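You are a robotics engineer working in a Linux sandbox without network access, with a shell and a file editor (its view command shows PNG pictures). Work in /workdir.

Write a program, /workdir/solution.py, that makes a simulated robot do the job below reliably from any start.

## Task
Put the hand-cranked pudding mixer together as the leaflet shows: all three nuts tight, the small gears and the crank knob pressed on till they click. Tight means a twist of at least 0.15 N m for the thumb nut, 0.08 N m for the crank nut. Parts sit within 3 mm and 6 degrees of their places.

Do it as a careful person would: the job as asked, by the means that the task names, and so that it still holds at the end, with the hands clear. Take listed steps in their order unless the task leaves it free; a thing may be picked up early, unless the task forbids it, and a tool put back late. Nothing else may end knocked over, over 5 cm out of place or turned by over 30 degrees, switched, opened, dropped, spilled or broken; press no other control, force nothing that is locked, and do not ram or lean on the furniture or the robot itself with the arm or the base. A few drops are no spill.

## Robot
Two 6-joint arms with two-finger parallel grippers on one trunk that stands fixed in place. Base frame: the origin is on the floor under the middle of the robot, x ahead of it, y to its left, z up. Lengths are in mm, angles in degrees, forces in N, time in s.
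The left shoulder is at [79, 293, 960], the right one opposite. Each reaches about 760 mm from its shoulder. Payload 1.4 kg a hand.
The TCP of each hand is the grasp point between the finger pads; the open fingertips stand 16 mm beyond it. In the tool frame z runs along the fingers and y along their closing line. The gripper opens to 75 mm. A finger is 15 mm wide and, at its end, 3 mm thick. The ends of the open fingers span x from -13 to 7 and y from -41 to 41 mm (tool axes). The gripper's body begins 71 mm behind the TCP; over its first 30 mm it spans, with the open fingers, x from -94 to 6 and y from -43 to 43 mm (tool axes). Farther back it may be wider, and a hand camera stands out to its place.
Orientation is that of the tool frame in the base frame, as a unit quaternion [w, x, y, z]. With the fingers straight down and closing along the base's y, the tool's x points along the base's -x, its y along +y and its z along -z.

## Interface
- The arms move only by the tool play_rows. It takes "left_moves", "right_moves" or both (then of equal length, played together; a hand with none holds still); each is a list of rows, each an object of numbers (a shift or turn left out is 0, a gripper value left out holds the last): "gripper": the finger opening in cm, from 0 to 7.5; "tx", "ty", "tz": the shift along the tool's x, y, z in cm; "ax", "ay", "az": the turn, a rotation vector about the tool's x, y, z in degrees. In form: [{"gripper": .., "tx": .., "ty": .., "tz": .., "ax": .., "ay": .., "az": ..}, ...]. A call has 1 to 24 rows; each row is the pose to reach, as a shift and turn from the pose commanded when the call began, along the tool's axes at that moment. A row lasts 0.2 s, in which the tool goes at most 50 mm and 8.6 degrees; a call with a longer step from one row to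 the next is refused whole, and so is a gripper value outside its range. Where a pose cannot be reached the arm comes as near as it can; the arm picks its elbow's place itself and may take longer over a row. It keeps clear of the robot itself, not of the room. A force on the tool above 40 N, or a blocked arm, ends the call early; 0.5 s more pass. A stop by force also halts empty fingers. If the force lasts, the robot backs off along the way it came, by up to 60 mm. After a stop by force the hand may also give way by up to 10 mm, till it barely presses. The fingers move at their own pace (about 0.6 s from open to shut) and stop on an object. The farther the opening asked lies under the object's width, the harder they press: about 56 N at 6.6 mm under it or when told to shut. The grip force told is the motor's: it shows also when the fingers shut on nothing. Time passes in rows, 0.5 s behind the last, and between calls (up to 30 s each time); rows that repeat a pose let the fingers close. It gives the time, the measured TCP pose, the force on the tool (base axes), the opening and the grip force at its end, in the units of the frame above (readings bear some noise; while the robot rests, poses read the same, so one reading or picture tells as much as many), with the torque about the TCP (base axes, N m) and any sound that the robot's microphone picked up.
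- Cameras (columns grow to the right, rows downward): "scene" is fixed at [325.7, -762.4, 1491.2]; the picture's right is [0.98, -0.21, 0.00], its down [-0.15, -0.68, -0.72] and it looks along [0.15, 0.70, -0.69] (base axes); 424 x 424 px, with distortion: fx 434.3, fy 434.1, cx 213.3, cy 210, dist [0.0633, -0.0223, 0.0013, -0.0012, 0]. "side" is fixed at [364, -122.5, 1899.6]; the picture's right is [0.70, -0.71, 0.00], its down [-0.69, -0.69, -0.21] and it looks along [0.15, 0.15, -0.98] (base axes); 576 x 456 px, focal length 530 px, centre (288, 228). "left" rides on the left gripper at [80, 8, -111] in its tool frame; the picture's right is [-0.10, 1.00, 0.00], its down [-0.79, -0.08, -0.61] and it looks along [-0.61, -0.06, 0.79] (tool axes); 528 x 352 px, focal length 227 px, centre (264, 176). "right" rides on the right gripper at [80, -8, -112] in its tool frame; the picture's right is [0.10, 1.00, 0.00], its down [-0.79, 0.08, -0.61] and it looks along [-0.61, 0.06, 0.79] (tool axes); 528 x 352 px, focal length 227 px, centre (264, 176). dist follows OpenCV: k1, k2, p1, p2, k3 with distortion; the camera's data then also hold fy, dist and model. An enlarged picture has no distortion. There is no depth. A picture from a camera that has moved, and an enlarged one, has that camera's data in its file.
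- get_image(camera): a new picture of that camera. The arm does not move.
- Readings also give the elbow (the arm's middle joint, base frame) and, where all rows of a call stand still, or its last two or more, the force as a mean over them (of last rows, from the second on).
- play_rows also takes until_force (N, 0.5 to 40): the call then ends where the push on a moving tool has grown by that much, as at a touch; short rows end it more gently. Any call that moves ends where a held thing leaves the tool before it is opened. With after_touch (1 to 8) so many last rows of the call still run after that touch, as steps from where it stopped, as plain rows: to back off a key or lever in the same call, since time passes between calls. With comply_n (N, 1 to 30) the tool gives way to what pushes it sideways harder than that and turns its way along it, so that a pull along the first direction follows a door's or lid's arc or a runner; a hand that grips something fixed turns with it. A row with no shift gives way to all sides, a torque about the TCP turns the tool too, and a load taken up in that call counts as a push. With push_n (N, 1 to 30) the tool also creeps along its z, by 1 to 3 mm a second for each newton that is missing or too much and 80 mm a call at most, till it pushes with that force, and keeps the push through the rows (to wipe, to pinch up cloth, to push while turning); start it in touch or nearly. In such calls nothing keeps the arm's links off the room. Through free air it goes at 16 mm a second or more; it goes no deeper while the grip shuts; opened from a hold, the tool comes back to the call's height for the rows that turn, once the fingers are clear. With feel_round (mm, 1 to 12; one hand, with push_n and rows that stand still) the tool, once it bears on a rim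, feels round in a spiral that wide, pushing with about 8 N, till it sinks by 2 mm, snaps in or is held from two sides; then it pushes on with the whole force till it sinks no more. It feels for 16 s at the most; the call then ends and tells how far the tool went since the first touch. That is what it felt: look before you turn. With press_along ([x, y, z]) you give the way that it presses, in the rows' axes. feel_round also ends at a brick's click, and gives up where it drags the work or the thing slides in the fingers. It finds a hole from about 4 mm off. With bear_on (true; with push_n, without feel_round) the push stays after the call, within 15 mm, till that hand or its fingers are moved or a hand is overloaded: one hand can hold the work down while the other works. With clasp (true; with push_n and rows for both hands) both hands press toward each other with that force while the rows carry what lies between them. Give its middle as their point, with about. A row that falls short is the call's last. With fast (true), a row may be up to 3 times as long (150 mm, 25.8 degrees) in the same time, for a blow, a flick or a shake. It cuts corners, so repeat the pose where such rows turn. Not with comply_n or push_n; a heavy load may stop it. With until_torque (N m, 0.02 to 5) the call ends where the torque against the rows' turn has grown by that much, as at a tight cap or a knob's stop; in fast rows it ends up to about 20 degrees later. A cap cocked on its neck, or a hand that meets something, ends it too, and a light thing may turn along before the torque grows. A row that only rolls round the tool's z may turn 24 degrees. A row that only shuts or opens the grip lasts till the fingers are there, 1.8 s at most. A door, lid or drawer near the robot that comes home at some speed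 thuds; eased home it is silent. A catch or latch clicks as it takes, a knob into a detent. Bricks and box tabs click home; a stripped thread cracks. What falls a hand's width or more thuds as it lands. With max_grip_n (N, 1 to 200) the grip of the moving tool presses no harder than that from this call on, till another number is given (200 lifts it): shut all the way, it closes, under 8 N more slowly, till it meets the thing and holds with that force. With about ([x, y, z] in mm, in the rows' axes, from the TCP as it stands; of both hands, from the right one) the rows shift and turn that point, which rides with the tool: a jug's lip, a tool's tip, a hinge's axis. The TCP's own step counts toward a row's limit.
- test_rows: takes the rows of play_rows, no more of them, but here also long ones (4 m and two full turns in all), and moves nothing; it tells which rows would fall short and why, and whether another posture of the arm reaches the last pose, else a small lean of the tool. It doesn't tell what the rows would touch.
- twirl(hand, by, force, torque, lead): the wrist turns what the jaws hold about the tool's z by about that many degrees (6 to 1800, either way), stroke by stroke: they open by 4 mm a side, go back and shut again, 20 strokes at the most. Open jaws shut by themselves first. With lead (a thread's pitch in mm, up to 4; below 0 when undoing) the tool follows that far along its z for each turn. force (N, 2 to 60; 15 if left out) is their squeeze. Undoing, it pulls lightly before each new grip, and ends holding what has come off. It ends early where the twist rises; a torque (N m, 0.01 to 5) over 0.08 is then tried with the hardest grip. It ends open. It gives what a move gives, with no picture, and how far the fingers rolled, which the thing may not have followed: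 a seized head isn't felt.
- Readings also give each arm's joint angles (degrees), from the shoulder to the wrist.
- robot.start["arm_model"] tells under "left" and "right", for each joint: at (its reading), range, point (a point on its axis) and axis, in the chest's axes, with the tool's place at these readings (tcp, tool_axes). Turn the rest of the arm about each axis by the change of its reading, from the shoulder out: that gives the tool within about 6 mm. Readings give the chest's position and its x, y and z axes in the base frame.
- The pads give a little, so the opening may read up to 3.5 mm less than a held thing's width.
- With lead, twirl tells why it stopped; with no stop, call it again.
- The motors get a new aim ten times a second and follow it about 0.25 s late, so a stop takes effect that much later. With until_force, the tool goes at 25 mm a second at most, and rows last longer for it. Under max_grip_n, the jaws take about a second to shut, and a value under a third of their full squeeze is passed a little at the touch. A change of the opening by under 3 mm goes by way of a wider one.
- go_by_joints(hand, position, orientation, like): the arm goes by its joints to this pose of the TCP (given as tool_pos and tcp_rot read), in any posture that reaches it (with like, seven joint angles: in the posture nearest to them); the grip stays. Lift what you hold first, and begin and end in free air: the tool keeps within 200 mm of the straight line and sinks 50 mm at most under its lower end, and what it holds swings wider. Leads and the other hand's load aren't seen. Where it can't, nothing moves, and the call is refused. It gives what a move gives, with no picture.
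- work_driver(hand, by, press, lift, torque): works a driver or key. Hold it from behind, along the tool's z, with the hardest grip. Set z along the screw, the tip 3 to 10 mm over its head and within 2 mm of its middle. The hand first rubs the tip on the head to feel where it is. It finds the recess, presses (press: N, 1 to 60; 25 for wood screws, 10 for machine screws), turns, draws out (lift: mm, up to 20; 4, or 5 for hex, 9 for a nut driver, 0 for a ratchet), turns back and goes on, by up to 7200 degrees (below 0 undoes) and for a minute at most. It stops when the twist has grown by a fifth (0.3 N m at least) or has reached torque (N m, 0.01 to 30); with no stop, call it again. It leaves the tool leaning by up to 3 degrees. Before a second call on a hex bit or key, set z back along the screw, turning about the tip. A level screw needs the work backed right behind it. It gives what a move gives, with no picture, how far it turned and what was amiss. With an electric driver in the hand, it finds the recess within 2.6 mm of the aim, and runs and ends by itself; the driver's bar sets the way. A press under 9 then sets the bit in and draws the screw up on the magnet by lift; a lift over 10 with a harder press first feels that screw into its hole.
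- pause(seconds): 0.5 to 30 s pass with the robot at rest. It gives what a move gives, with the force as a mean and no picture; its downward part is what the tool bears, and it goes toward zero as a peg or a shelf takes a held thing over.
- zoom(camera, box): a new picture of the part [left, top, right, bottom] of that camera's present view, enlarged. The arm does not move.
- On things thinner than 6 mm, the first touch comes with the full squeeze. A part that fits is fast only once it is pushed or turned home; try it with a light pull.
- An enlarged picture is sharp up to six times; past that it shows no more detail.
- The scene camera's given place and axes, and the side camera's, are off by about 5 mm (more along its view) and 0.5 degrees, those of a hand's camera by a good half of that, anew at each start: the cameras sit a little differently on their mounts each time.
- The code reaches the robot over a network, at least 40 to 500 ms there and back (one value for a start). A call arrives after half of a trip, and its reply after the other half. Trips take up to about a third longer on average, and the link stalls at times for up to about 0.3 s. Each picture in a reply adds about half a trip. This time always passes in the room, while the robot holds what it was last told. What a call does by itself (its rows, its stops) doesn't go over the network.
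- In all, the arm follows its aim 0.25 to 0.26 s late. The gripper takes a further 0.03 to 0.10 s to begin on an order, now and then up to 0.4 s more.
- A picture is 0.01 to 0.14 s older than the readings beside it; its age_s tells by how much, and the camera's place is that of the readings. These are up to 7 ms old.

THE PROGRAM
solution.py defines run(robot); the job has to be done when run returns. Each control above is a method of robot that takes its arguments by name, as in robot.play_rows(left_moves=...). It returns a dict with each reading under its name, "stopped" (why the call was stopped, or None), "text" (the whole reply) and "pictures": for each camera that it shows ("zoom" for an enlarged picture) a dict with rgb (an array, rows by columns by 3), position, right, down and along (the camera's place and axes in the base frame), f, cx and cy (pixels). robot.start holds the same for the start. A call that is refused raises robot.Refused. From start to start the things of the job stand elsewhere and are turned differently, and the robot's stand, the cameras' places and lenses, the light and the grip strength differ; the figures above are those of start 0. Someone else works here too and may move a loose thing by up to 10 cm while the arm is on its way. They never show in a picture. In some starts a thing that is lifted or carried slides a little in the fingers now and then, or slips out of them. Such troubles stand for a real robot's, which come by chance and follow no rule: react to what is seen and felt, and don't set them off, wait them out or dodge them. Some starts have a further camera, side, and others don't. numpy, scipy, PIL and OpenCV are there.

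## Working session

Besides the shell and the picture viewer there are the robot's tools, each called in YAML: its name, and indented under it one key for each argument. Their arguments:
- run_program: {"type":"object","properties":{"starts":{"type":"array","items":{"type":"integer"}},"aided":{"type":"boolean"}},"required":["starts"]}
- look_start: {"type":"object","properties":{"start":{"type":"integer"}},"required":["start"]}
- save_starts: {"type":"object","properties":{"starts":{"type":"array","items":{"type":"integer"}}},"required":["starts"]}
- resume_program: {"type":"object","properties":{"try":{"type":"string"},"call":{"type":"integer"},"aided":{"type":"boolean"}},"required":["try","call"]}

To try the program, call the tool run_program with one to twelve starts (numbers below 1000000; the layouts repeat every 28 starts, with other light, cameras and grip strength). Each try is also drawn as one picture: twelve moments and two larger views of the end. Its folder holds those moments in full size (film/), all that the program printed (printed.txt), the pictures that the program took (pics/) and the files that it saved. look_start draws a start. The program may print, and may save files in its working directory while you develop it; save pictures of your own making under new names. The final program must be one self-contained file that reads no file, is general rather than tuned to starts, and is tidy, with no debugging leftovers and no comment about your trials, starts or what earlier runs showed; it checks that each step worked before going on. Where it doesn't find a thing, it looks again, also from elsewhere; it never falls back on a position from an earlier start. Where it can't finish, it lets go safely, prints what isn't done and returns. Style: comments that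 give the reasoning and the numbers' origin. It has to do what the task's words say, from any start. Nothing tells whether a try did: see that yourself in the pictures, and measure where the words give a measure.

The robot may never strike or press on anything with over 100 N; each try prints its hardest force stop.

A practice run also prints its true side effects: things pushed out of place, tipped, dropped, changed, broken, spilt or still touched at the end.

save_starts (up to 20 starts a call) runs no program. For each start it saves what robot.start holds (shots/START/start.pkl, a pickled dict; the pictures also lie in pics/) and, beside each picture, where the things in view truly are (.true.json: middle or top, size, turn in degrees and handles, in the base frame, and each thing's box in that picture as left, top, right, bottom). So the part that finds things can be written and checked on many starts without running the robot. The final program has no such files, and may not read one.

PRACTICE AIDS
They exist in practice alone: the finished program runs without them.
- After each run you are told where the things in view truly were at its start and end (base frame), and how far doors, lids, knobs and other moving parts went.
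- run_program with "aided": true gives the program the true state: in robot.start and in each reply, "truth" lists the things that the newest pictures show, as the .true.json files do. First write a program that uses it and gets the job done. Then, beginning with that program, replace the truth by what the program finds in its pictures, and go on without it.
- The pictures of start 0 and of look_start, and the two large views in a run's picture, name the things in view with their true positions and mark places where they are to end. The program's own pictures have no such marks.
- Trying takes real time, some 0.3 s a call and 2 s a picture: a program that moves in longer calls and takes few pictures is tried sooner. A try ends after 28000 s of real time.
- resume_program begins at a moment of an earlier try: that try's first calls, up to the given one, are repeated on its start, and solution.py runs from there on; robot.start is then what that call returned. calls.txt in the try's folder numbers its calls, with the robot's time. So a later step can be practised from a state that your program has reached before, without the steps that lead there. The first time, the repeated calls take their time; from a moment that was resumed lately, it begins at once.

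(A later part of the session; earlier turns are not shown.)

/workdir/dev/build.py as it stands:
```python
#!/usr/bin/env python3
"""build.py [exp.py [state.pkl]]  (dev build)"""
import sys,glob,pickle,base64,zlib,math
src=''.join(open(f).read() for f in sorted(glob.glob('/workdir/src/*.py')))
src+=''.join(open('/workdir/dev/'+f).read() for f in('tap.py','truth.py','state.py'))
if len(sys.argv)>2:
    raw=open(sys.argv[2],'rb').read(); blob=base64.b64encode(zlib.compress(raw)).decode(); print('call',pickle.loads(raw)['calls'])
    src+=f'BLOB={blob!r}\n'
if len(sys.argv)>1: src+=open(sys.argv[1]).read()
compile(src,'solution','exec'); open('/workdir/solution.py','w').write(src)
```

```bash
cd /workdir; cat dev/truth.py | head -60; grep -n "bearer" runs/035_start1/debug.txt; awk '/FETCH crank arm/{f=1} f' runs/035_start1/debug.txt | grep -E "  at |TRIAL|FETCH" | cut -c1-220 | head -50
```

```text
NAMES={'mixer bowl':BOWL,'wire beater':BEATER,'gear bridge':BRIDGE,'large gear':LARGE_GEAR,'gear cover':COVER,'crank arm':CRANK,'splash lid':LID,'small gear':SMALL_GEAR,'thumb nut':THUMB_NUT,'crank nut':CRANK_NUT,'crank knob':KNOB,'grey lid tray':TRAY,'grey gear tray':TRAY}
def true_thing(t,off=(0,0,0)):
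    k=NAMES[t['name']]; c={CRANK:[22,0,0],LID:[0,64,0]}.get(k,[0,0,0])
    return Thing(k,upright([*(np.array(t['centre'])+off)[:2],t['foot_top_z'][0]],t['yaw'])@pose(-np.array(c,float)))
116:bearer 0.72 [ 0.06  0.35  0.13  0.09 -0.5  -0.15]
151:bearer 0.69 [-0.05  0.43  0.53 -0.07  0.11 -0.13]
FETCH crank arm [ 401. -115.  725.] right 0 2.9
  at [ 1.42  0.39 10.47 -0.72 -0.92  0.54] F [2.6 1.9 9.3] true [-1.2 -0.6  9. ] y0 t1
  at [ 1.84  0.05 10.73 -0.02 -1.65  0.29] F [2.4 2.  8.3] true [-1.2 -1.6  9. ] y0 t1
TRIAL 0 False [np.float64(10.5), np.float64(10.7)] [0.2 0.4] [406.8  52.6]
FETCH crank arm [ 402. -114.  726.] right 38 4.1
  at [-0.1  -2.8  11.29 -0.37 -0.56  0.31] F [ 0.1 -1.9  9.4] true [ 1.  -4.1  9. ] y1 t1
  at [ 1.77 -2.94 11.54  0.1  -1.25 -0.09] F [ 0.8 -1.8  9.6] true [ 3.  -4.4  9. ] y0 t2
TRIAL 0 False [np.float64(11.3), np.float64(11.5)] [0.2 0.4] [408.1  53.6]
  at [ 2.65  0.77  9.84  0.27 -1.04  0.21] F [ 0.7 -1.3  8.9] true [ 2.4 -0.9 11. ] y1 t5
  at [4.99 0.54 9.89 0.05 4.02 0.41] F [1.7 1.9 6.1] true [ 4.9 -0.9 11. ] y1 t4
  at [ 4.65  0.09 10.64 -0.79 -1.87  1.34] F [-1.1 -1.6  4.8] true [ 2.9 -1.6  9. ] y2 t2
  at [ 1.79 -1.96 11.5  -0.31 -0.93  0.52] F [ 2.8 -0.1  6.2] true [ 3. -3.  9.] y1 t2
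TRIAL 1 False [np.float64(9.8), [5.0, 0.5, 9.9], [4.7, 0.1, 10.6], np.float64(11.5)] [ 0.2 -0.7] [408.6  53.6]
  at [ 2.36  0.01  9.37  0.54 -0.89 -0.1 ] F [-4.5 -3.2  6.6] true [ 3.1 -1.7 13. ] y1 t9
  at [ 4.81 -0.27  9.47  0.22  8.32  0.31] F [2.1 1.1 5.5] true [ 4.6 -2.8 12. ] y1 t8
  at [ 4.59 -0.78 10.52 -0.73 -1.58  1.43] F [-5.3 -3.3  5. ] true [ 2.6 -2.5  9. ] y2 t1
  at [ 4.32 -2.54 10.66 -0.07 -1.89  0.92] F [ 1.2 -0.2  5.8] true [ 2.7 -4.9  9. ] y1 t2
TRIAL 2 False [np.float64(9.4), [4.8, -0.3, 9.5], [4.6, -0.8, 10.5], np.float64(10.7)] [0.5 0.2] [408.4  53.9]
  at [ 4.33 -2.63 10.77 -0.35 -1.4   0.03] F [-0.2 -3.   9.1] true [ 3.4 -4.3  9. ] y0 t2
  at [ 4.76 -2.52 10.64  0.85 -0.95 -0.21] F [ 1.7 -2.9 11. ] true [ 4.4 -4.3  9. ] y0 t2
TRIAL 0 False [np.float64(10.8), np.float64(10.6)] [-0.3  0.3] [407.9  54.6]
  at [ 2.52 -0.98  9.91  0.36 -1.07  0.27] F [2.7 0.5 8.9] true [ 2.4 -2.7 11. ] y1 t5
  at [ 4.9  -1.2   9.97  0.17  4.03  0.56] F [1.4 2.  4.7] true [ 5.  -3.7 11. ] y1 t4
  at [ 4.28 -1.92 10.66 -0.75 -1.76  1.39] F [-4.1 -2.2  1.7] true [ 3.9 -2.4  9. ] y2 t2
  at [ 0.69 -3.13 11.32 -0.18 -0.9   0.69] F [3.4 1.1 4.3] true [ 3.  -3.8  9. ] y1 t2
TRIAL 1 False [np.float64(9.9), [4.9, -1.2, 10.0], [4.3, -1.9, 10.7], np.float64(11.3)] [0.2 0.1] [409.1  53.7]
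  at [ 2.36 -0.07  9.58  0.16 -0.87 -0.03] F [1.8 0.7 8.9] true [ 3.5 -0.8 13. ] y1 t9
  at [ 4.84 -0.21  9.73  0.21  7.81  0.25] F [2.2 2.  5.6] true [ 6.  -1.8 12. ] y1 t8
  at [ 4.43 -0.84 10.71 -0.5  -1.97  1.57] F [-0.7 -0.8  4. ] true [ 4.  -1.5  9. ] y2 t2
  at [ 0.09 -3.78 11.26 -0.03 -0.65  0.4 ] F [2.6 0.4 5.6] true [ 2.1 -4.   9. ] y1 t2
TRIAL 2 False [np.float64(9.6), [4.8, -0.2, 9.7], [4.4, -0.8, 10.7], np.float64(11.3)] [0.  0.3] [408.5  54.3]
  at [ 2.29 -2.34 11.3   0.33 -0.87 -0.12] F [-3.1 -2.8  7.2] true [ 4.5 -2.9  9. ] y0 t2
  at [ 2.45 -2.71 11.45  0.82 -1.24 -0.28] F [ 0.7 -2.  11. ] true [ 3.5 -3.9  9. ] y0 t2
TRIAL 0 False [np.float64(11.3), np.float64(11.4)] [-0.4 -0.1] [408.7  54.5]
  at [ 0.09 -1.46 11.04 -0.08 -0.81  0.21] F [0.7 0.2 7.2] true [ 2.8 -1.8 11. ] y1 t5
  at [ 2.21 -1.62 11.07 -0.57  4.33  0.48] F [2.5 1.7 4.4] true [ 4.3 -1.9 11. ] y1 t4
  at [ 2.09 -1.86 11.36 -0.58 -0.83  1.06] F [-2.8 -2.5  5. ] true [ 3.3 -2.6  9. ] y2 t2
  at [ 1.64 -3.26 11.37  0.18 -1.06  0.57] F [2.7 1.  4.6] true [ 3.4 -3.9  9. ] y1 t2
TRIAL 1 False [np.float64(11.0), [2.2, -1.6, 11.1], [2.1, -1.9, 11.4], np.float64(11.4)] [-0.2  0.3] [409.   54.5]
  at [-0.69 -0.13 10.99  0.14 -0.34  0.02] F [-1.3 -2.4  8.8] true [ 2.5 -1.4 13. ] y1 t9
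  at [ 1.94 -0.58 10.94  0.11  8.56  0.1 ] F [ 0.5 -0.3  7.6] true [ 5.  -1.4 12. ] y1 t8
  at [ 1.74 -1.15 11.41  0.14 -1.11  0.72] F [-2.4 -3.8  6.2] true [ 3.1 -2.5  9. ] y1 t2
  at [ 3.84 -2.11 10.97  0.15 -1.94  0.16] F [ 1.5 -2.1  7.7] true [ 4.1 -3.4  9. ] y1 t2
TRIAL 2 False [np.float64(11.0), [1.9, -0.6, 10.9], [1.7, -1.1, 11.4], np.float64(11.0)] [ 0.  -0.1] [408.4  55.8]
  at [ 3.19 -2.93 10.68  0.02 -1.36 -0.06] F [-0.8 -1.   6.2] true [ 2.5 -3.9  9. ] y0 t2
  at [ 4.44 -2.39 10.86  0.38 -1.96 -0.16] F [ 1.5 -1.6 10. ] true [ 4.5 -3.8  9. ] y0 t2
TRIAL 0 False [np.float64(10.7), np.float64(10.9)] [-0.4 -0.1] [409.2  54.7]
  at [ 2.05 -2.23 10.15 -0.21 -1.    0.11] F [-1.9 -1.8  5.5] true [ 2.6 -3.8 11. ] y0 t5
  at [ 4.29 -2.07 10.06  0.27  3.84  0.36] F [2.3 2.7 4.5] true [ 5.1 -3.4 11. ] y1 t4
  at [ 3.42 -2.72 10.69 -0.11 -1.4   0.66] F [-3.6 -2.3  3.8] true [ 3.2 -4.5  9. ] y1 t2
```

```bash
cd /workdir; cat src/27_parts.py
```

```text
# ======================================================================================
# The parts, measured in close pictures (mm). Each stands on z = 0; x is its long axis.
# ======================================================================================

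TABLE = 720.0       # height of the table's top; the calibration ties each arm to it
# How far from the mixer's middle the studs, the beaters, the cover's pins and the crank's pin are.
STUD, SOCKET, PIN, THROW = 111.0, 36.0, 65.0, 50.3


def bowl_shape():
    shape = Shape(2.5)
    shape.cone(77.9, 6.4, 95.5, 90, filled=False)
    shape.circle(91.8, 90)
    shape.circle(74.3, 7.2)
    rings = [at_height(ring(radius, 32), z) for radius, z in ((77.9, 6.4), (95.5, 90), (75.8, 7.2), (92.8, 90))]
    for k in range(32):
        shape.solid(np.concatenate([points[[k - 1, k]] for points in rings]))
    shape.prism(ring(76, 32), 0, 7.2, top=0, foot=0, side=0)
    shape.pitch = 1.2
    for way in (-1, 1):
        socket, stud = (way * SOCKET, 0), (way * STUD, 0)
        shape.cone(8.9, 7.2, 8.9, 27.1, socket, foot=0.3)
        shape.circle(5.6, 27.1, socket)
        shape.prism(box(way * 93.6, way * 125.7, -18.8, 18.8), 82.1, 89.3, top=0, foot=0, side=0)
        for z in (82.1, 89.3):
            shape.line([way * 125.7, -17, z], [way * 125.7, 17, z], 0.5)
            for y in (-18.8, 18.8):
                shape.line([way * 95.6, y, z], [way * 123.7, y, z], 0.5)
        shape.cone(3.8, 89.3, 3.8, 111, stud, top=0, foot=0)
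        shape.circle(2.9, 112, stud, 0.5)
    return shape


def small_gear_shape():
    shape = Shape(0.7)
    teeth = cog(12, (10.9, -12), (13.45, -4), (13.45, 4), (10.9, 12))
    shape.prism(teeth, 0, 12, foot=0.3, side=0, filled=False)
    shape.cone(10.9, 0, 10.9, 12, top=0, foot=0, side=0)
    for tooth in teeth.reshape(12, 4, 2):
        shape.prism(tooth, 0, 12, top=0, foot=0, side=0)
        for corner in tooth[1:3]:
            shape.line([*corner, 0], [*corner, 12], 0.2)
    shape.cone(7.8, 12, 7.8, 16.2, top=0.3)
    shape.shoulder(7.8, 17, 0.8)
    return shape


def large_gear_shape():
    shape = Shape(0.9)
    teeth = cog(24, (23, 1.5), (25.5, 5.5), (25.5, 9.5), (23, 13.5))
    shape.prism(teeth, 0, 12, foot=0.3, side=0, filled=False)
    shape.cone(23.7, 0, 23.7, 12, top=0, foot=0, side=0)
    shape.rod([0, 0, 0], 25.4, [0, 0, 12], 25.4)
    shape.cone(10, 12, 10, 24.5, top=0.5, foot=1)
    shape.prism(ring(9.3, 6, start=30), 24.5, 32.7, side=1)
    shape.loop(ring(7.85, 6, start=30), 34)
    shape.circle(4.2, 34, weight=2)
    return shape


def nut_shape(radius, height, bore):
    shape = Shape(0.6)
    flutes = cog(18, (1.021 * radius, 0), (0.979 * radius, 10))
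    shape.prism(flutes, 3, height, foot=0.7, side=0, filled=False)
    for corner in flutes[::2]:
        shape.line([*corner, 3], [*corner, height], 0.15)
    shape.cone(0.99 * radius, 3, 0.99 * radius, height, top=0, foot=0, side=0)
    shape.circle(bore, height, weight=2)
    shape.cone(0.7 * radius, 0, 0.7 * radius, 3, top=0, foot=0, side=0)
    return shape


def knob_shape():
    shape = Shape(0.7)
    shape.cone(9, 0, 9, 15, top=0, foot=1)
    shape.cone(9, 15, 12, 22, top=0.5)
    shape.cone(12, 22, 12, 31.2, top=0, foot=0)
    shape.shoulder(12, 36, 4.8)
    return shape


def beater_shape():
    shape = Shape(1.2)
    shape.cone(4, 0, 4, 88, top=0)
    shape.cone(3, 90, 3, 101.3, top=0, foot=0)
    shape.cone(3, 101.3, 1.5, 104, foot=0)
    for k in range(4):
        bends = [out * heading(45 + 90 * k) + z * UP
                 for out, z in ((4, 23.4), (25.1, 27.9), (28.2, 47.6), (16.2, 65.9), (4, 70.9))]
        for a, b in zip(bends, bends[1:]):
            shape.rod(a, 1.35, b, 1.35, 0.6)
    shape.bulk(np.r_[at_height(ring(29), 26), at_height(ring(29), 50)])
    shape.bulk(np.r_[at_height(ring(22), 50), at_height(ring(22), 70)])
    return shape


def bridge_shape():
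    shape = Shape(1.5)
    shape.prism(box(-126, 126, -28, 28), 0, 8)
    shape.pitch = 0.8
    for way in (-1, 1):
        shape.circle(4.3, 8, (way * STUD, 0))
        shape.circle(4.2, 8, (way * SOCKET, 0))
        shape.cone(2.9, 8, 2.9, 20, (way * PIN, 0), top=0.5, foot=0.3, side=0.5)
    shape.cone(4, 8, 4, 42.5, top=0.3, foot=0.3, side=0.6)
    shape.cone(3, 42.5, 3, 53.5, top=0.6, foot=0)
    return shape


def cover_shape():
    shape = Shape(1.2)
    shape.prism(box(-55.6, 55.6, -29.5, 29.5), 0, 23)
    shape.circle(10.8, 23)
    for way in (-1, 1):
        shape.prism(box(way * 55.6, way * 73, -9, 9), 0, 4.6)
        shape.circle(3.75, 4.6, (way * PIN, 0))
    return shape


def crank_shape():
    shape = Shape(0.8)
    shape.cone(14.6, 0, 14.6, 8.5, top=0)
    shape.circle(14.6, 8.5, arc=(32, 328))
    shape.loop(ring(9.65, 6, start=30), 8.5, 1.5)
    shape.prism(box(12.5, 59, -7.5, 7.5), 0, 7.8, top=0, foot=0, side=0)
    for z, weight in ((7.8, 1), (0, 0.5)):
        corners = at_height(box(12.5, 59, -7.5, 7.5), z)
        for a, b in zip(corners, corners[1:]):
            shape.line(a, b, weight)
    shape.cone(4, 7.8, 4, 21.5, (THROW, 0), top=0)
    shape.circle(3.1, 22.8, (THROW, 0))
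    return shape


def lid_shape():
    """Its origin is the middle of its arc, which comes to lie over the middle of the bowl."""
    def segment(radius, y, count):
        angles = np.linspace(math.asin(y / radius), math.pi - math.asin(y / radius), count)
        return np.c_[np.cos(angles), np.sin(angles)] * radius

    shape = Shape(1.5)
    shape.prism(segment(98.2, 30.3, 33), 5.5, 8.1, side=0)
    shape.prism(segment(91, 33.4, 17), 0, 5.5, top=0, side=0)
    shape.pitch = 0.8
    shape.cone(7.8, 8.1, 7.8, 17.3, (0, 60), top=0, foot=1)
    shape.cone(9.8, 17.3, 9.8, 25, (0, 60), top=0, foot=1)
    shape.shoulder(9.8, 27.8, 2.8, (0, 60))
    return shape


def tray_shape():
    def outline(inset):
        return np.concatenate([ring(13 - inset, 16, (x * 124.5, y * 137), 90 * k)[:5]
                               for k, (x, y) in enumerate(((1, 1), (-1, 1), (-1, -1), (1, -1)))])

    shape = Shape(4)
    outer, inner = outline(0), outline(6)
    shape.prism(outer, 0, 11, foot=1, side=0, filled=False)
    shape.loop(inner, 11, 0.5)
    shape.prism(inner, 0, 4, top=0, foot=0, side=0)
    for k in range(len(outer)):
        shape.bulk(np.r_[at_height(outer[[k - 1, k]], 12), at_height(inner[[k - 1, k]], 12)])
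    return shape


def tube_shape():
    shape = Shape()
    shape.cone(9, 0, 9, 20)
    shape.circle(5.4, 20)
    return shape


def evenly(outline, pitch):
    """Points along a closed outline, at most `pitch` apart."""
    return np.concatenate([np.linspace(a, b, math.ceil(norm(b - a) / pitch), endpoint=False)
                           for a, b in zip(outline, np.roll(outline, -1, 0))])


def underside(corners):
    """A grid of points all over the foot of a convex piece."""
    outline = cv2.convexHull(corners[:, :2].astype(np.float32))
    xs, ys = (np.arange(low + 2, high, 8.0) for low, high in zip(corners.min(0)[:2], corners.max(0)[:2]))
    inside = [(x, y) for x in xs for y in ys if cv2.pointPolygonTest(outline, (x, y), False) > 0]
    return at_height(np.reshape(inside, (-1, 2)), corners[:, 2].min())


ANY = range(0, 360, 15)
ALONG = (0, 180)


class Kind:
    """A kind of thing, and how it is held.

    period: the turn after which it looks the same (0 if round); spins: those after which it fits
    the same; handles: for each, the lowest point that the fingertips reach on the upright line
    through it, its width, and the hand's headings that fit. All but the first are makeshifts."""

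    def __init__(self, name, shape, count=1, period=360, spins=ANY, handles=()):
        self.name, self.shape, self.count, self.period = name, shape, count, period
        self.spins, self.handles = spins, handles
        self.height = shape.corners[:, 2].max()
        self.rim = at_height(evenly(cv2.convexHull(shape.corners[:, :2].astype(np.float32))[:, 0], 12), 0)
        self.points = np.concatenate([shape.corners] + [underside(corners) for corners in shape.hulls])
        self.middle = (self.rim.min(0) + self.rim.max(0)) / 2
        self.extent = np.linalg.norm(self.rim - self.middle, axis=1).max()


BOWL = Kind("bowl", bowl_shape(), period=180)
TRAY = Kind("tray", tray_shape(), 2, 180)
TUBE = Kind("holder tube", tube_shape(), 2, 0)      # these stand fixed on one of the trays
BEATER = Kind("beater", beater_shape(), 2, 90, ANY, [((0, 0, 77), 8, ANY)])
BRIDGE = Kind("bridge", bridge_shape(), 1, 180, ALONG, [((0, 0, 24), 8, ANY)])
THUMB_NUT = Kind("thumb nut", nut_shape(14, 15, 4.27), 2, 20, ANY, [((0, 0, 3.5), 28, ANY), ((0, 0, 9.2), 28, ANY)])
SMALL_GEAR = Kind("small gear", small_gear_shape(), 2, 30, ANY, [((0, 0, 3), 23, ANY), ((0, 0, 7), 23, ANY)])
LARGE_GEAR = Kind("large gear", large_gear_shape(), 1, 60, range(0, 360, 60), [((0, 0, 15), 20, ANY)])
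COVER = Kind("cover", cover_shape(), 1, 180, ALONG, [((0, 0, 8), 59, ALONG), ((0, 0, 14), 59, ALONG),
                                                     ((30, 0, 14), 59, ALONG), ((-30, 0, 14), 59, ALONG)])
CRANK = Kind("crank arm", crank_shape(), 1, 360, ALONG, [((0, 0, 2.5), 29, (-30, -15, 0, 15, 30, 150, 165, 180, 195, 210)),
                                                         ((29, 0, 2), 15, ALONG), ((THROW, 0, 11), 8, ANY)])
CRANK_NUT = Kind("crank nut", nut_shape(12, 13, 3.23), 1, 20, ANY, [((0, 0, 3.5), 24, ANY), ((0, 0, 9.2), 24, ANY)])
KNOB = Kind("crank knob", knob_shape(), 1, 0, ANY, [((0, 0, 19), 24, ANY)])
LID = Kind("splash lid", lid_shape(), 2, 360, (0,), [((0, 60, 13), 20, ANY)])
PARTS = (BEATER, BRIDGE, THUMB_NUT, SMALL_GEAR, LARGE_GEAR, COVER, CRANK, CRANK_NUT, KNOB, LID)


class Thing:
    def __init__(self, kind, T):
        self.kind, self.shape, self.T = kind, kind.shape, T
        self.home = T           # where it was last taken from the table
        self.tight = False
```

```bash
cd /workdir; grep -n "def truth_near" -A22 dev/tap.py dev/build.py dev/state.py | cut -c1-260; awk '/FETCH crank arm/{f=1} f' runs/035_start1/debug.txt | cut -c1-200 | sed -n 1,75p
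```

```text
dev/state.py:28:def truth_near(L,kind,seat):
dev/state.py-29-    T=L.robot.seen; b=[t for t in T if t['name']=='mixer bowl']
dev/state.py-30-    if not b: return None
dev/state.py-31-    b=b[0]
dev/state.py-32-    yaw=b['yaw']+np.clip(wrap(yaw_of(L.bowl.T)-b['yaw'],180),-.5,.5)+180*(abs(wrap(yaw_of(L.bowl.T)-b['yaw']))>90)
dev/state.py-33-    B=inv(upright(np.array(b['centre'])-[0,0,56],yaw))
dev/state.py-34-    c=[(gap(B@shifted(true_thing(t).T,(t['centre'][2]-t['size'][2]/2-t['foot_top_z'][0])*UP),seat),t) for t in T if NAMES.get(t['name']) is kind]
dev/state.py-35-    if not c: return None
dev/state.py-36-    g,t=min(c,key=lambda p:norm(p[0][:3]))
dev/state.py-37-    return f"{g[:3].round(1)} y{round(g[5])} t{t['tilt']}"+(f" BOWLTILT {b['tilt']}" if b['tilt'] else '')
dev/state.py-38-T0=time.time(); NT=[0]
dev/state.py-39-def on_trouble(L):
dev/state.py-40-    NT[0]+=1; dump(L,f'trouble{NT[0]}')
dev/state.py-41-    debug('   truth:','; '.join(f"{t['name']} {t['centre']} y{t['yaw']} t{t['tilt']}" for t in L.robot.seen if t['name'] in NAMES and (t['tilt']>4 or NAMES[t['name']] in L.missing() or t['name']=='mixer bowl' or any(a.held and a.held.kind is NA
dev/state.py-42-def surveyed(L):
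dev/state.py-43-    dump(L,'surveyed')
dev/state.py-44-    tr=[t for t in L.robot.every.values() if t['name'] in NAMES]; b=[t for t in tr if t['name']=='mixer bowl']
dev/state.py-45-    if b:
dev/state.py-46-        off=L.bowl.T[:3,3]+56*UP-b[0]['centre']; tr=[true_thing(t,off) for t in tr]; out=[]
dev/state.py-47-        for t in L.things:
dev/state.py-48-            e=min([(round(norm((t.T-x.T)[:2,3])),round(wrap(yaw_of(t.T)-yaw_of(x.T),t.kind.period or 1e-6)*(t.kind.period>20))) for x in tr if x.kind is t.kind]+[(999,0)])
dev/state.py-49-            if t.kind is not TUBE and (e[0]>4 or abs(e[1])>4): out.append(f'{t.kind.name} {e}')
dev/state.py-50-        debug('SURVEY off:',out,'missing',[k.name for k in L.missing()])
FETCH crank arm [ 401. -115.  725.] right 0 2.9
look crank arm 0.75 [ 0.11 -0.3  -0.29 -0.55  0.09 -0.03]
down [ 1.11  0.   -0.63 -0.27 -0.01 -0.1 ]
look crank arm 0.7 [-0.27  0.43 -0.16  0.33 -0.21  0.08]
shut [ 0.87 -0.45 -0.59 -0.06  0.13 -0.27] 25.0 50.0
held 0.72 [-4.36 -0.07 -0.55  0.59  1.04 -2.38] 25.0
held 0.82 [ 0.21 -0.09 -0.24 -0.05  0.44  0.47] 25.0
mixer 0.66 [ 0.87  0.12  1.04 -0.01 -0.37 -0.17] 721.6 True
align [-2.16  0.18 -4.    0.37  0.59 -0.51] [-1.2   0.42 -1.38  0.07  0.31  0.15]
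held 0.78 [ 0.11 -0.02 -0.09  0.06  0.27  0.14] 24.7
mixer 0.7 [-0.28 -0.31 -0.81  0.01  0.04  0.06] 720.8 True
align [ 0.14  1.73  2.63  0.16  0.01 -0.33] [-0.93  0.3  -0.72  0.05  0.31  0.03]
held 0.74 [-0.04  0.1   0.08 -0.64  0.12 -0.65] 24.7
mixer 0.68 [ 0.15 -0.64 -0.92 -0.    0.01  0.02] 719.8 True
  at [ 1.42  0.39 10.47 -0.72 -0.92  0.54] F [2.6 1.9 9.3] true [-1.2 -0.6  9. ] y0 t1
held 0.74 [ 0.08 -0.   -0.12  0.1   0.12  0.04] 24.7
mixer 0.68 [-1.25  1.23 -0.2  -0.04 -0.09  0.25] 719.6 True
  at [ 1.84  0.05 10.73 -0.02 -1.65  0.29] F [2.4 2.  8.3] true [-1.2 -1.6  9. ] y0 t1
TRIAL 0 False [np.float64(10.5), np.float64(10.7)] [0.2 0.4] [406.8  52.6]
TROUBLE the right arm can't reach [407.  60. 873.]
== STATE trouble1 call 248 t 436
   truth: mixer bowl [406.0, 50.0, 776.0] y87.0 t0; crank arm [407.0, 26.0, 868.0] y-93.0 t1
put [ 0.67  0.46 -0.06  0.23 -0.04  0.03] [-2.3 -0.5  8. ]
look crank arm 0.73 [ 0.23  0.37  1.39  0.42 -0.07 -1.1 ]
mixer 0.66 [ 0.94 -0.99  1.47 -0.04  0.35 -0.16] 721.1 True
mixer 0.66 [-0.83 -0.31 -0.79  0.01  0.11 -0.09] 720.3 True
bearer 0.69 [-0.05  0.43  0.53 -0.07  0.11 -0.13]
FETCH crank arm [ 402. -114.  726.] right 38 4.1
look crank arm 0.73 [ 0.75  0.52 -2.36 -0.47  0.31 -0.12]
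down [ 0.93 -1.59  0.9  -0.23  0.08  0.13]
look crank arm 0.73 [ 0.44 -1.39  0.55 -0.13 -0.03  0.09]
shut [ 0.37  0.01 -0.32 -0.08 -0.07 -0.01] 28.1 49.9
held 0.66 [ 0.59 -0.09 -0.8   1.02  0.09  0.49] 28.1
held 0.68 [-0.63  0.17  0.96 -0.26 -0.33  0.53] 28.1
mixer 0.75 [ 2.24  1.   -0.9   0.3  -0.16  0.4 ] 719.4 True
align [-0.12 -0.05 -0.39 -0.23  0.85 -1.1 ] [ 0.89 -1.57 -0.65 -0.84 -0.01  0.06]
held 0.73 [ 0.65 -0.13 -0.99  0.08  0.15 -0.12] 28.1
mixer 0.74 [ 0.42 -0.02  0.07  0.01 -0.07  0.03] 719.5 True
align [ 0.16 -1.36  0.19 -0.29 -0.01 -0.21] [ 0.77 -1.48  0.01 -0.85 -0.04 -0.17]
held 0.7 [ 1.04 -0.24 -1.53  0.25  0.64 -0.38] 28.1
mixer 0.73 [-2.3   1.16 -1.47 -0.18  0.05  0.28] 718.0 True
  at [-0.1  -2.8  11.29 -0.37 -0.56  0.31] F [ 0.1 -1.9  9.4] true [ 1.  -4.1  9. ] y1 t1
held 0.72 [ 0.12 -0.1  -0.23  0.11  0.51  0.03] 28.1
mixer 0.74 [ 0.8   0.13 -0.18 -0.17 -0.08 -0.11] 717.8 True
  at [ 1.77 -2.94 11.54  0.1  -1.25 -0.09] F [ 0.8 -1.8  9.6] true [ 3.  -4.4  9. ] y0 t2
TRIAL 0 False [np.float64(11.3), np.float64(11.5)] [0.2 0.4] [408.1  53.6]
held 0.74 [-1.61  0.49  2.52 -0.39 -0.67  0.55] 28.1
mixer 0.73 [ 0.05  0.44  1.95  0.33  0.17 -0.05] 719.8 True
align [-1.55  2.55 -4.44  0.25  0.64 -0.2 ] [ 0.47 -2.02  0.03 -0.97  0.07 -0.18]
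held 0.74 [-0.07  0.01  0.11  0.02  0.   -0.03] 28.1
mixer 0.74 [-0.12 -0.72 -1.36 -0.21  0.01 -0.  ] 718.4 True
  at [ 2.65  0.77  9.84  0.27 -1.04  0.21] F [ 0.7 -1.3  8.9] true [ 2.4 -0.9 11. ] y1 t5
held 0.75 [-0.05 -0.01  0.07  0.04  0.04  0.01] 28.1
mixer 0.73 [ 1.9  -1.65  0.3  -0.09 -0.08 -0.26] 718.7 True
  at [4.99 0.54 9.89 0.05 4.02 0.41] F [1.7 1.9 6.1] true [ 4.9 -0.9 11. ] y1 t4
held 0.71 [ 0.07 -0.26 -0.13  0.32  0.05 -0.87] 28.1
mixer 0.72 [-1.02  1.24 -0.35  0.04 -0.08  0.17] 718.4 True
  at [ 4.65  0.09 10.64 -0.79 -1.87  1.34] F [-1.1 -1.6  4.8] true [ 2.9 -1.6  9. ] y2 t2
held 0.71 [ 1.64 -0.25 -2.51  0.04  0.99  0.42] 28.1
mixer 0.72 [-0.31  0.7   0.23 -0.04 -0.06  0.09] 718.6 True
  at [ 1.79 -1.96 11.5  -0.31 -0.93  0.52] F [ 2.8 -0.1  6.2] true [ 3. -3.  9.] y1 t2
TRIAL 1 False [np.float64(9.8), [5.0, 0.5, 9.9], [4.7, 0.1, 10.6], np.float64(11.5)] [ 0.2 -0.7] [408.6  53.6]
held 0.73 [-1.58  0.51  2.49 -0.36 -0.78  0.53] 28.1
mixer 0.72 [-0.13  0.07  0.83  0.28  0.32 -0.13] 719.4 True
align [-0.41  1.88 -2.14  0.11  0.01 -0.09] [ 0.41 -2.28  0.62 -1.02 -0.06 -0.08]
held 0.73 [-0.4   0.05  0.54  0.04 -0.06  0.01] 28.1
mixer 0.69 [-0.3   0.25 -1.04 -0.15 -0.04  0.12] 718.4 True
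  at [ 2.36  0.01  9.37  0.54 -0.89 -0.1 ] F [-4.5 -3.2  6.6] true [ 3.1 -1.7 13. ] y1 t9
held 0.73 [ 0.09 -0.02 -0.08 -0.06  0.05  0.04] 28.1
mixer 0.7 [ 1.84 -2.26  0.34 -0.05 -0.06 -0.24] 718.7 True
  at [ 4.81 -0.27  9.47  0.22  8.32  0.31] F [2.1 1.1 5.5] true [ 4.6 -2.8 12. ] y1 t8
held 0.71 [ 0.16 -0.26 -0.25  0.35  0.1  -1.01] 28.1
mixer 0.72 [-0.84  1.35 -0.47 -0.   -0.09  0.07] 718.3 True
  at [ 4.59 -0.78 10.52 -0.73 -1.58  1.43] F [-5.3 -3.3  5. ] true [ 2.6 -2.5  9. ] y2 t1
held 0.7 [ 0.19 -0.02 -0.25 -0.06  0.25  0.15] 28.1
```

```bash
cd /workdir; cat src/50_arm.py
```

```text
# ======================================================================================
# An arm: where it truly is by its readings, its moves and its camera
# ======================================================================================

class Trouble(Exception):
    """A step did not go as it should."""


def between(A, B, pace):
    """Even steps from pose A to pose B, each of at most `pace` mm and 7.4 degrees: the 24 rows of
    a call then stay under half a turn."""
    step = gap(B, A)
    count = max(1, math.ceil(max(norm(step[:3]) / pace, norm(step[3:]) / 7.4)))
    return [nudged(A, step * (k + 1) / count) for k in range(count)]


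class Arm:
    """Poses are true ones in the table's frame, unless they are called `read` or `aim`."""

    # What lies between readings and truth: shift (mm) and tilt of the arm's base, the joints'
    # offsets, their sag per N m of gravity, a turn of the tool (degrees). The first row is the
    # usual value on this type of arm, the second how much it varies.
    USUAL = np.array([0, 0, 0, 0, -0.8, 0, 0, 0, 0, 0, 0, 0, 0, 0.03, 0.02, 0.3, 0.85, 0, 0, 0, 0.0])
    VARIES = np.array([12, 6, 5, 0.3, 0.35, 0.01, 0.7, 0.7, 1, 3, 2.5, 3.5, 0.01, 0.02, 0.08, 0.12, 0.3, 0.01,
                       0.15, 0.1, 0.01])
    PLAY = np.array([0.11, 0.05, 0.04, 0.04, 0.06, 0.06])       # slack in the joints, degrees

    def __init__(self, robot, name):
        self.robot, self.name = robot, name
        model, chest = robot.start["arm_model"][name], np.round(robot.start["chest position"])
        self.linkage = Linkage(chest + [*model["point"][0][:2], model["point"][1][2]])
        self.side = 1 if name == "left" else -1
        self.errors = self.USUAL.copy()
        self.take(robot.start)
        self.aim, self.lag, self.tries, self.adrift = self.read, np.zeros(6), 0, False
        self.told_mounts = [inv(self.read) @ camera_pose(robot.start["pictures"][name])]
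        self.mount = self.told_mount = self.told_mounts[0]      # the camera in the tool's frame
        self.camera = View(robot.start["pictures"][name])
        self.held = self.hold = self.grip = None        # the thing in the fingers, its pose there, the Grip
        self.clicked = False

    def take(self, reply):
        w, x, y, z = reply[self.name + "_tcp_rot"]
        self.read = pose(reply[self.name + "_tool_pos"], Rotation.from_quat([x, y, z, w]).as_matrix())
        self.opening = reply[self.name + "_grip_width"]
        self.force = np.array(reply[self.name + "_contact_force"], float)
        self.reply = reply

    def call(self, control, **arguments):
        try:
            self.take(getattr(self.robot, control)(**arguments))
        except self.robot.Refused as refusal:
            raise Trouble(f"the robot refused a move: {refusal}") from None
        self.clicked |= bool(re.search(r"heard.*(snap|click)", self.reply["text"]))
        return self.reply

    # ---- readings and truth ----

    def base_error(self):
        return nudged(pose(self.linkage.base), self.errors[:6]) @ pose(-self.linkage.base)

    def model(self, q, point=None):
        """The true pose at the joint readings q. Given a point that rides with the tool, also
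        how it shifts and turns with each of the errors."""
        weight = self.linkage.weight(q)
        T, points, axes = self.linkage.chain(q + self.errors[6:12] + self.errors[12:18] * weight)
        B = self.base_error()
        T = B @ T @ pose(R=rot(self.errors[18:]))
        if point is None:
            return T
        points = np.r_[[B[:3] @ [*self.linkage.base, 1]] * 3, apply(B, points), [T[:3, 3]] * 3]
        axes = np.r_[np.eye(3), axes @ B[:3, :3].T, T[:3, :3].T]
        turns = np.c_[np.radians(np.cross(axes, point - points)), axes].T
        return T, np.c_[np.eye(6)[:, :3], turns[:, :9], turns[:, 3:9] * weight, turns[:, 9:]]

    def truly(self, read):
        return self.model(self.linkage.joints(read, nearest=True))

    @property
    def T(self):
        return self.truly(self.read)

    def joints_for(self, T, spare=2.0):
        """The joint readings at which the tool is truly at T; None if it can't get there."""
        q = self.linkage.joints(inv(self.base_error()) @ T @ pose(R=rot(-self.errors[18:])), spare < 0)
        if q is None:
            return None
        read = q - self.errors[6:12] - self.errors[12:18] * self.linkage.weight(q)
        return read if min(self.linkage.spare(q), self.linkage.spare(read)) > spare else None

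    def reading_for(self, T):
        q = self.joints_for(T, spare=0.0)
        if q is None:
            raise Trouble(f"the {self.name} arm can't reach {T[:3, 3].round()}")
        return self.linkage.chain(q)[0]

    # ---- moves ----

    def play(self, aims, opening=None, after=0, **options):
        """Play poses (as read) as rows, with that opening `after` so many of them. Returns why the
        robot stopped early, if it did."""
        for first in range(0, len(aims), 24):
            rows = []
            for aim in aims[first:first + 24]:
                step = inv(self.aim) @ aim
                numbers = np.r_[step[:3, 3] / 10, rot_vector(step)].round(4).tolist()
                rows.append(dict(zip(("tx", "ty", "tz", "ax", "ay", "az"), numbers)))
                if opening is not None and first + len(rows) > after:
                    rows[-1]["gripper"] = float(opening) / 10
            reply = self.call("play_rows", **{self.name + "_moves": rows}, **options)
            stopped = reply["stopped"]
            if "as far as the arm can" in reply["text"] or norm(gap(aim, self.read)[:3]) > 45:
                stopped = stopped or "a row fell short"
            # After a stop, or when the robot has steered by itself, only the reading tells the aim.
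            self.aim = aim
            if stopped or "push_n" in options:
                self.aim, self.lag, self.tries, self.adrift = self.read, np.zeros(6), 0, True
            if stopped:
                return stopped
        return None

    def settle(self):
        """In free air the tool rests on its aim, which a load at the last stop may have hidden."""
        if self.adrift:
            self.aim, self.lag, self.tries, self.adrift = self.read, np.zeros(6), 0, False

    def line(self, aim, pace=30.0):
        """Rows from the present aim straight to another, `pace` mm or 7.4 degrees at a time."""
        return between(self.aim, aim, pace)

    def follow(self, legs, opening=None, paces=(25, 44, 25)):
        """Go along lists of joint readings, waiting a row after each so as not to cut the corner.
        The fingers move only once the first leg has taken them clear."""
        self.settle()
        aims, self.lag, self.tries, ends = [self.aim], np.zeros(6), 0, []
        for leg, pace in zip(legs, paces):
            poses = [self.linkage.chain(q)[0] for q in leg]
            if len(between(poses[0], poses[-1], 1.0)) > 1 or leg is legs[-1]:
                for T, after in zip(poses, poses[1:] + [None]):
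                    if after is None or len(between(aims[-1], after, pace)) > 1:
                        aims += between(aims[-1], T, pace)
                aims.append(aims[-1])
            ends.append(len(aims) - 1)
        stopped = self.play(aims[1:], opening, ends[0])
        if stopped:
            raise Trouble(f"the {self.name} arm was stopped on its way: {stopped}")

    def aim_for(self, T):
        return nudged(self.reading_for(T), -self.lag)

    def move(self, T, pace=30.0, opening=None, **options):
        return self.play(self.line(self.aim_for(T), pace), opening, **options)

    def approach(self, T, times=1, away=np.zeros(3)):
        """Come down on pose T from just above and aside.

        Friction and play leave the tool a few millimetres off its aim, but always by the same
        `lag`, give or take half a millimetre, when it comes the same way. So each try improves
        the mean of that lag, and the move may go on straight down without a swerve."""
        self.settle()
        aside = unit(np.cross(UP, T[:3, 3] - self.linkage.base))
        aside = away + (aside if aside @ away >= 0 else -aside)
        for _ in range(times):
            aim = self.aim_for(T)
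            via = shifted(aim, 5 * UP + 2.5 * aside)
            stopped = self.play(self.line(via, 12) + [via, shifted(aim, 2.5 * UP), aim])
            if stopped:
                raise Trouble(f"the {self.name} arm was stopped: {stopped}")
            self.tries += 1
            self.lag = self.lag + (gap(self.read, aim) - self.lag) / min(self.tries, 4)

    def rest(self, seconds=0.5):
        self.call("pause", seconds=seconds)

    # ---- the camera ----

    def cover(self):
        """What rides with the camera and hides its view."""
        back = inv(self.mount)
        hand = [(finger_shape(self.opening, edges=False), back)]
        return hand + ([(self.held.shape, back @ self.hold)] if self.held else [])

    def close_up(self, points, margin):
        """A view enlarged round the points, with `margin` mm to spare."""
        self.camera.T = self.T @ self.mount
        return self.picture(self.camera.frame(points, margin))

    def overview(self):
        """The two upper quarters of the picture, which the fingers leave free, at twice the size."""
        width, height = (self.camera.size // 2).tolist()
        return [self.picture([left, 0, left + width, height]) for left in (0, width)]

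    def picture(self, box=None):
        if box is None:
            picture = self.robot.get_image(camera=self.name)["pictures"][self.name]
        else:
            picture = self.robot.zoom(camera=self.name, box=box)["pictures"]["zoom"]
        # The arm creeps after a move, and the picture's own data tell where to.
        self.told_camera = camera_pose(picture)
        self.read = self.told_camera @ inv(self.told_mount)
        return View(picture, self.T @ self.mount, self.cover())

    def compare_mount(self):
        """Straight after a picture at rest: learn where the readings put the camera on the tool."""
        self.rest()
        self.told_mounts.append(inv(self.read) @ self.told_camera)
        steps = [gap(T, self.told_mounts[0]) for T in self.told_mounts]
        self.told_mount = nudged(self.told_mounts[0], np.median(steps, 0))

    def find_mount(self, views):
        """The camera sits some millimetres off its told place; the open fingers show by how much."""
        views = [view.moved(self.told_mount) for view in views]
        fingers, spread = finger_shape(self.opening), [3, 3, 3.5, 0.25, 0.25, 0.25]
        fits = [fit(views, fingers, pose([x, y, 0]), spread, reach=3, anchor=np.eye(4))
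                for x in (-4, 0, 4) for y in (-4, 0, 4)]
        best = max(fits, key=lambda found: found.score)
        self.mount = inv(best.T) @ self.told_mount
        return best.score


def calibrate(arms, sightings, T):
    """Fit the arms' errors, and the pose T of one upright thing, to sightings of that thing.

    A sighting is (arm, joint readings, the thing's pose in the camera's frame, its covariance
    there). Returns the thing's pose and how many standard deviations each sighting is off."""
    size = len(Arm.USUAL)
    weights = np.ones(len(sightings))
    for _ in range(6):
        H = np.diag(np.r_[np.tile(Arm.VARIES ** -2, len(arms)), 1e-4, 1e-4, 1e-4])
        b = H @ np.r_[np.concatenate([Arm.USUAL - arm.errors for arm in arms]), 0, 0, 0]
        misfits = []
        for (arm, q, seen, covariance), weight in zip(sightings, weights):
            tool, rates = arm.model(q, T[:3, 3])
            camera = tool @ arm.mount
            turn, slack = np.kron(np.eye(2), camera[:3, :3]), rates[:, 6:12] * Arm.PLAY
            info = np.linalg.inv(turn @ covariance @ turn.T + slack @ slack.T)
            J = np.zeros((6, len(b)))
            J[:, arms.index(arm) * size:][:, :size] = rates
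            J[:, -3:] = -np.eye(6)[:, [0, 1, 5]]
            miss = gap(T, camera @ seen)
            H += weight * J.T @ info @ J
            b += weight * J.T @ info @ miss
            misfits.append(math.sqrt(miss @ info @ miss / 6))
        step = np.linalg.solve(H, b)
        for k, arm in enumerate(arms):
            arm.errors = arm.errors + step[k * size:][:size]
        T = nudged(T, np.r_[step[-3:-1], 0, 0, 0, step[-1]])
        if norm(step) < 3:      # once it has closed in, let outliers count less
            weights = 1 / (1 + (np.array(misfits) / 2.5) ** 2)
    return T, misfits
```

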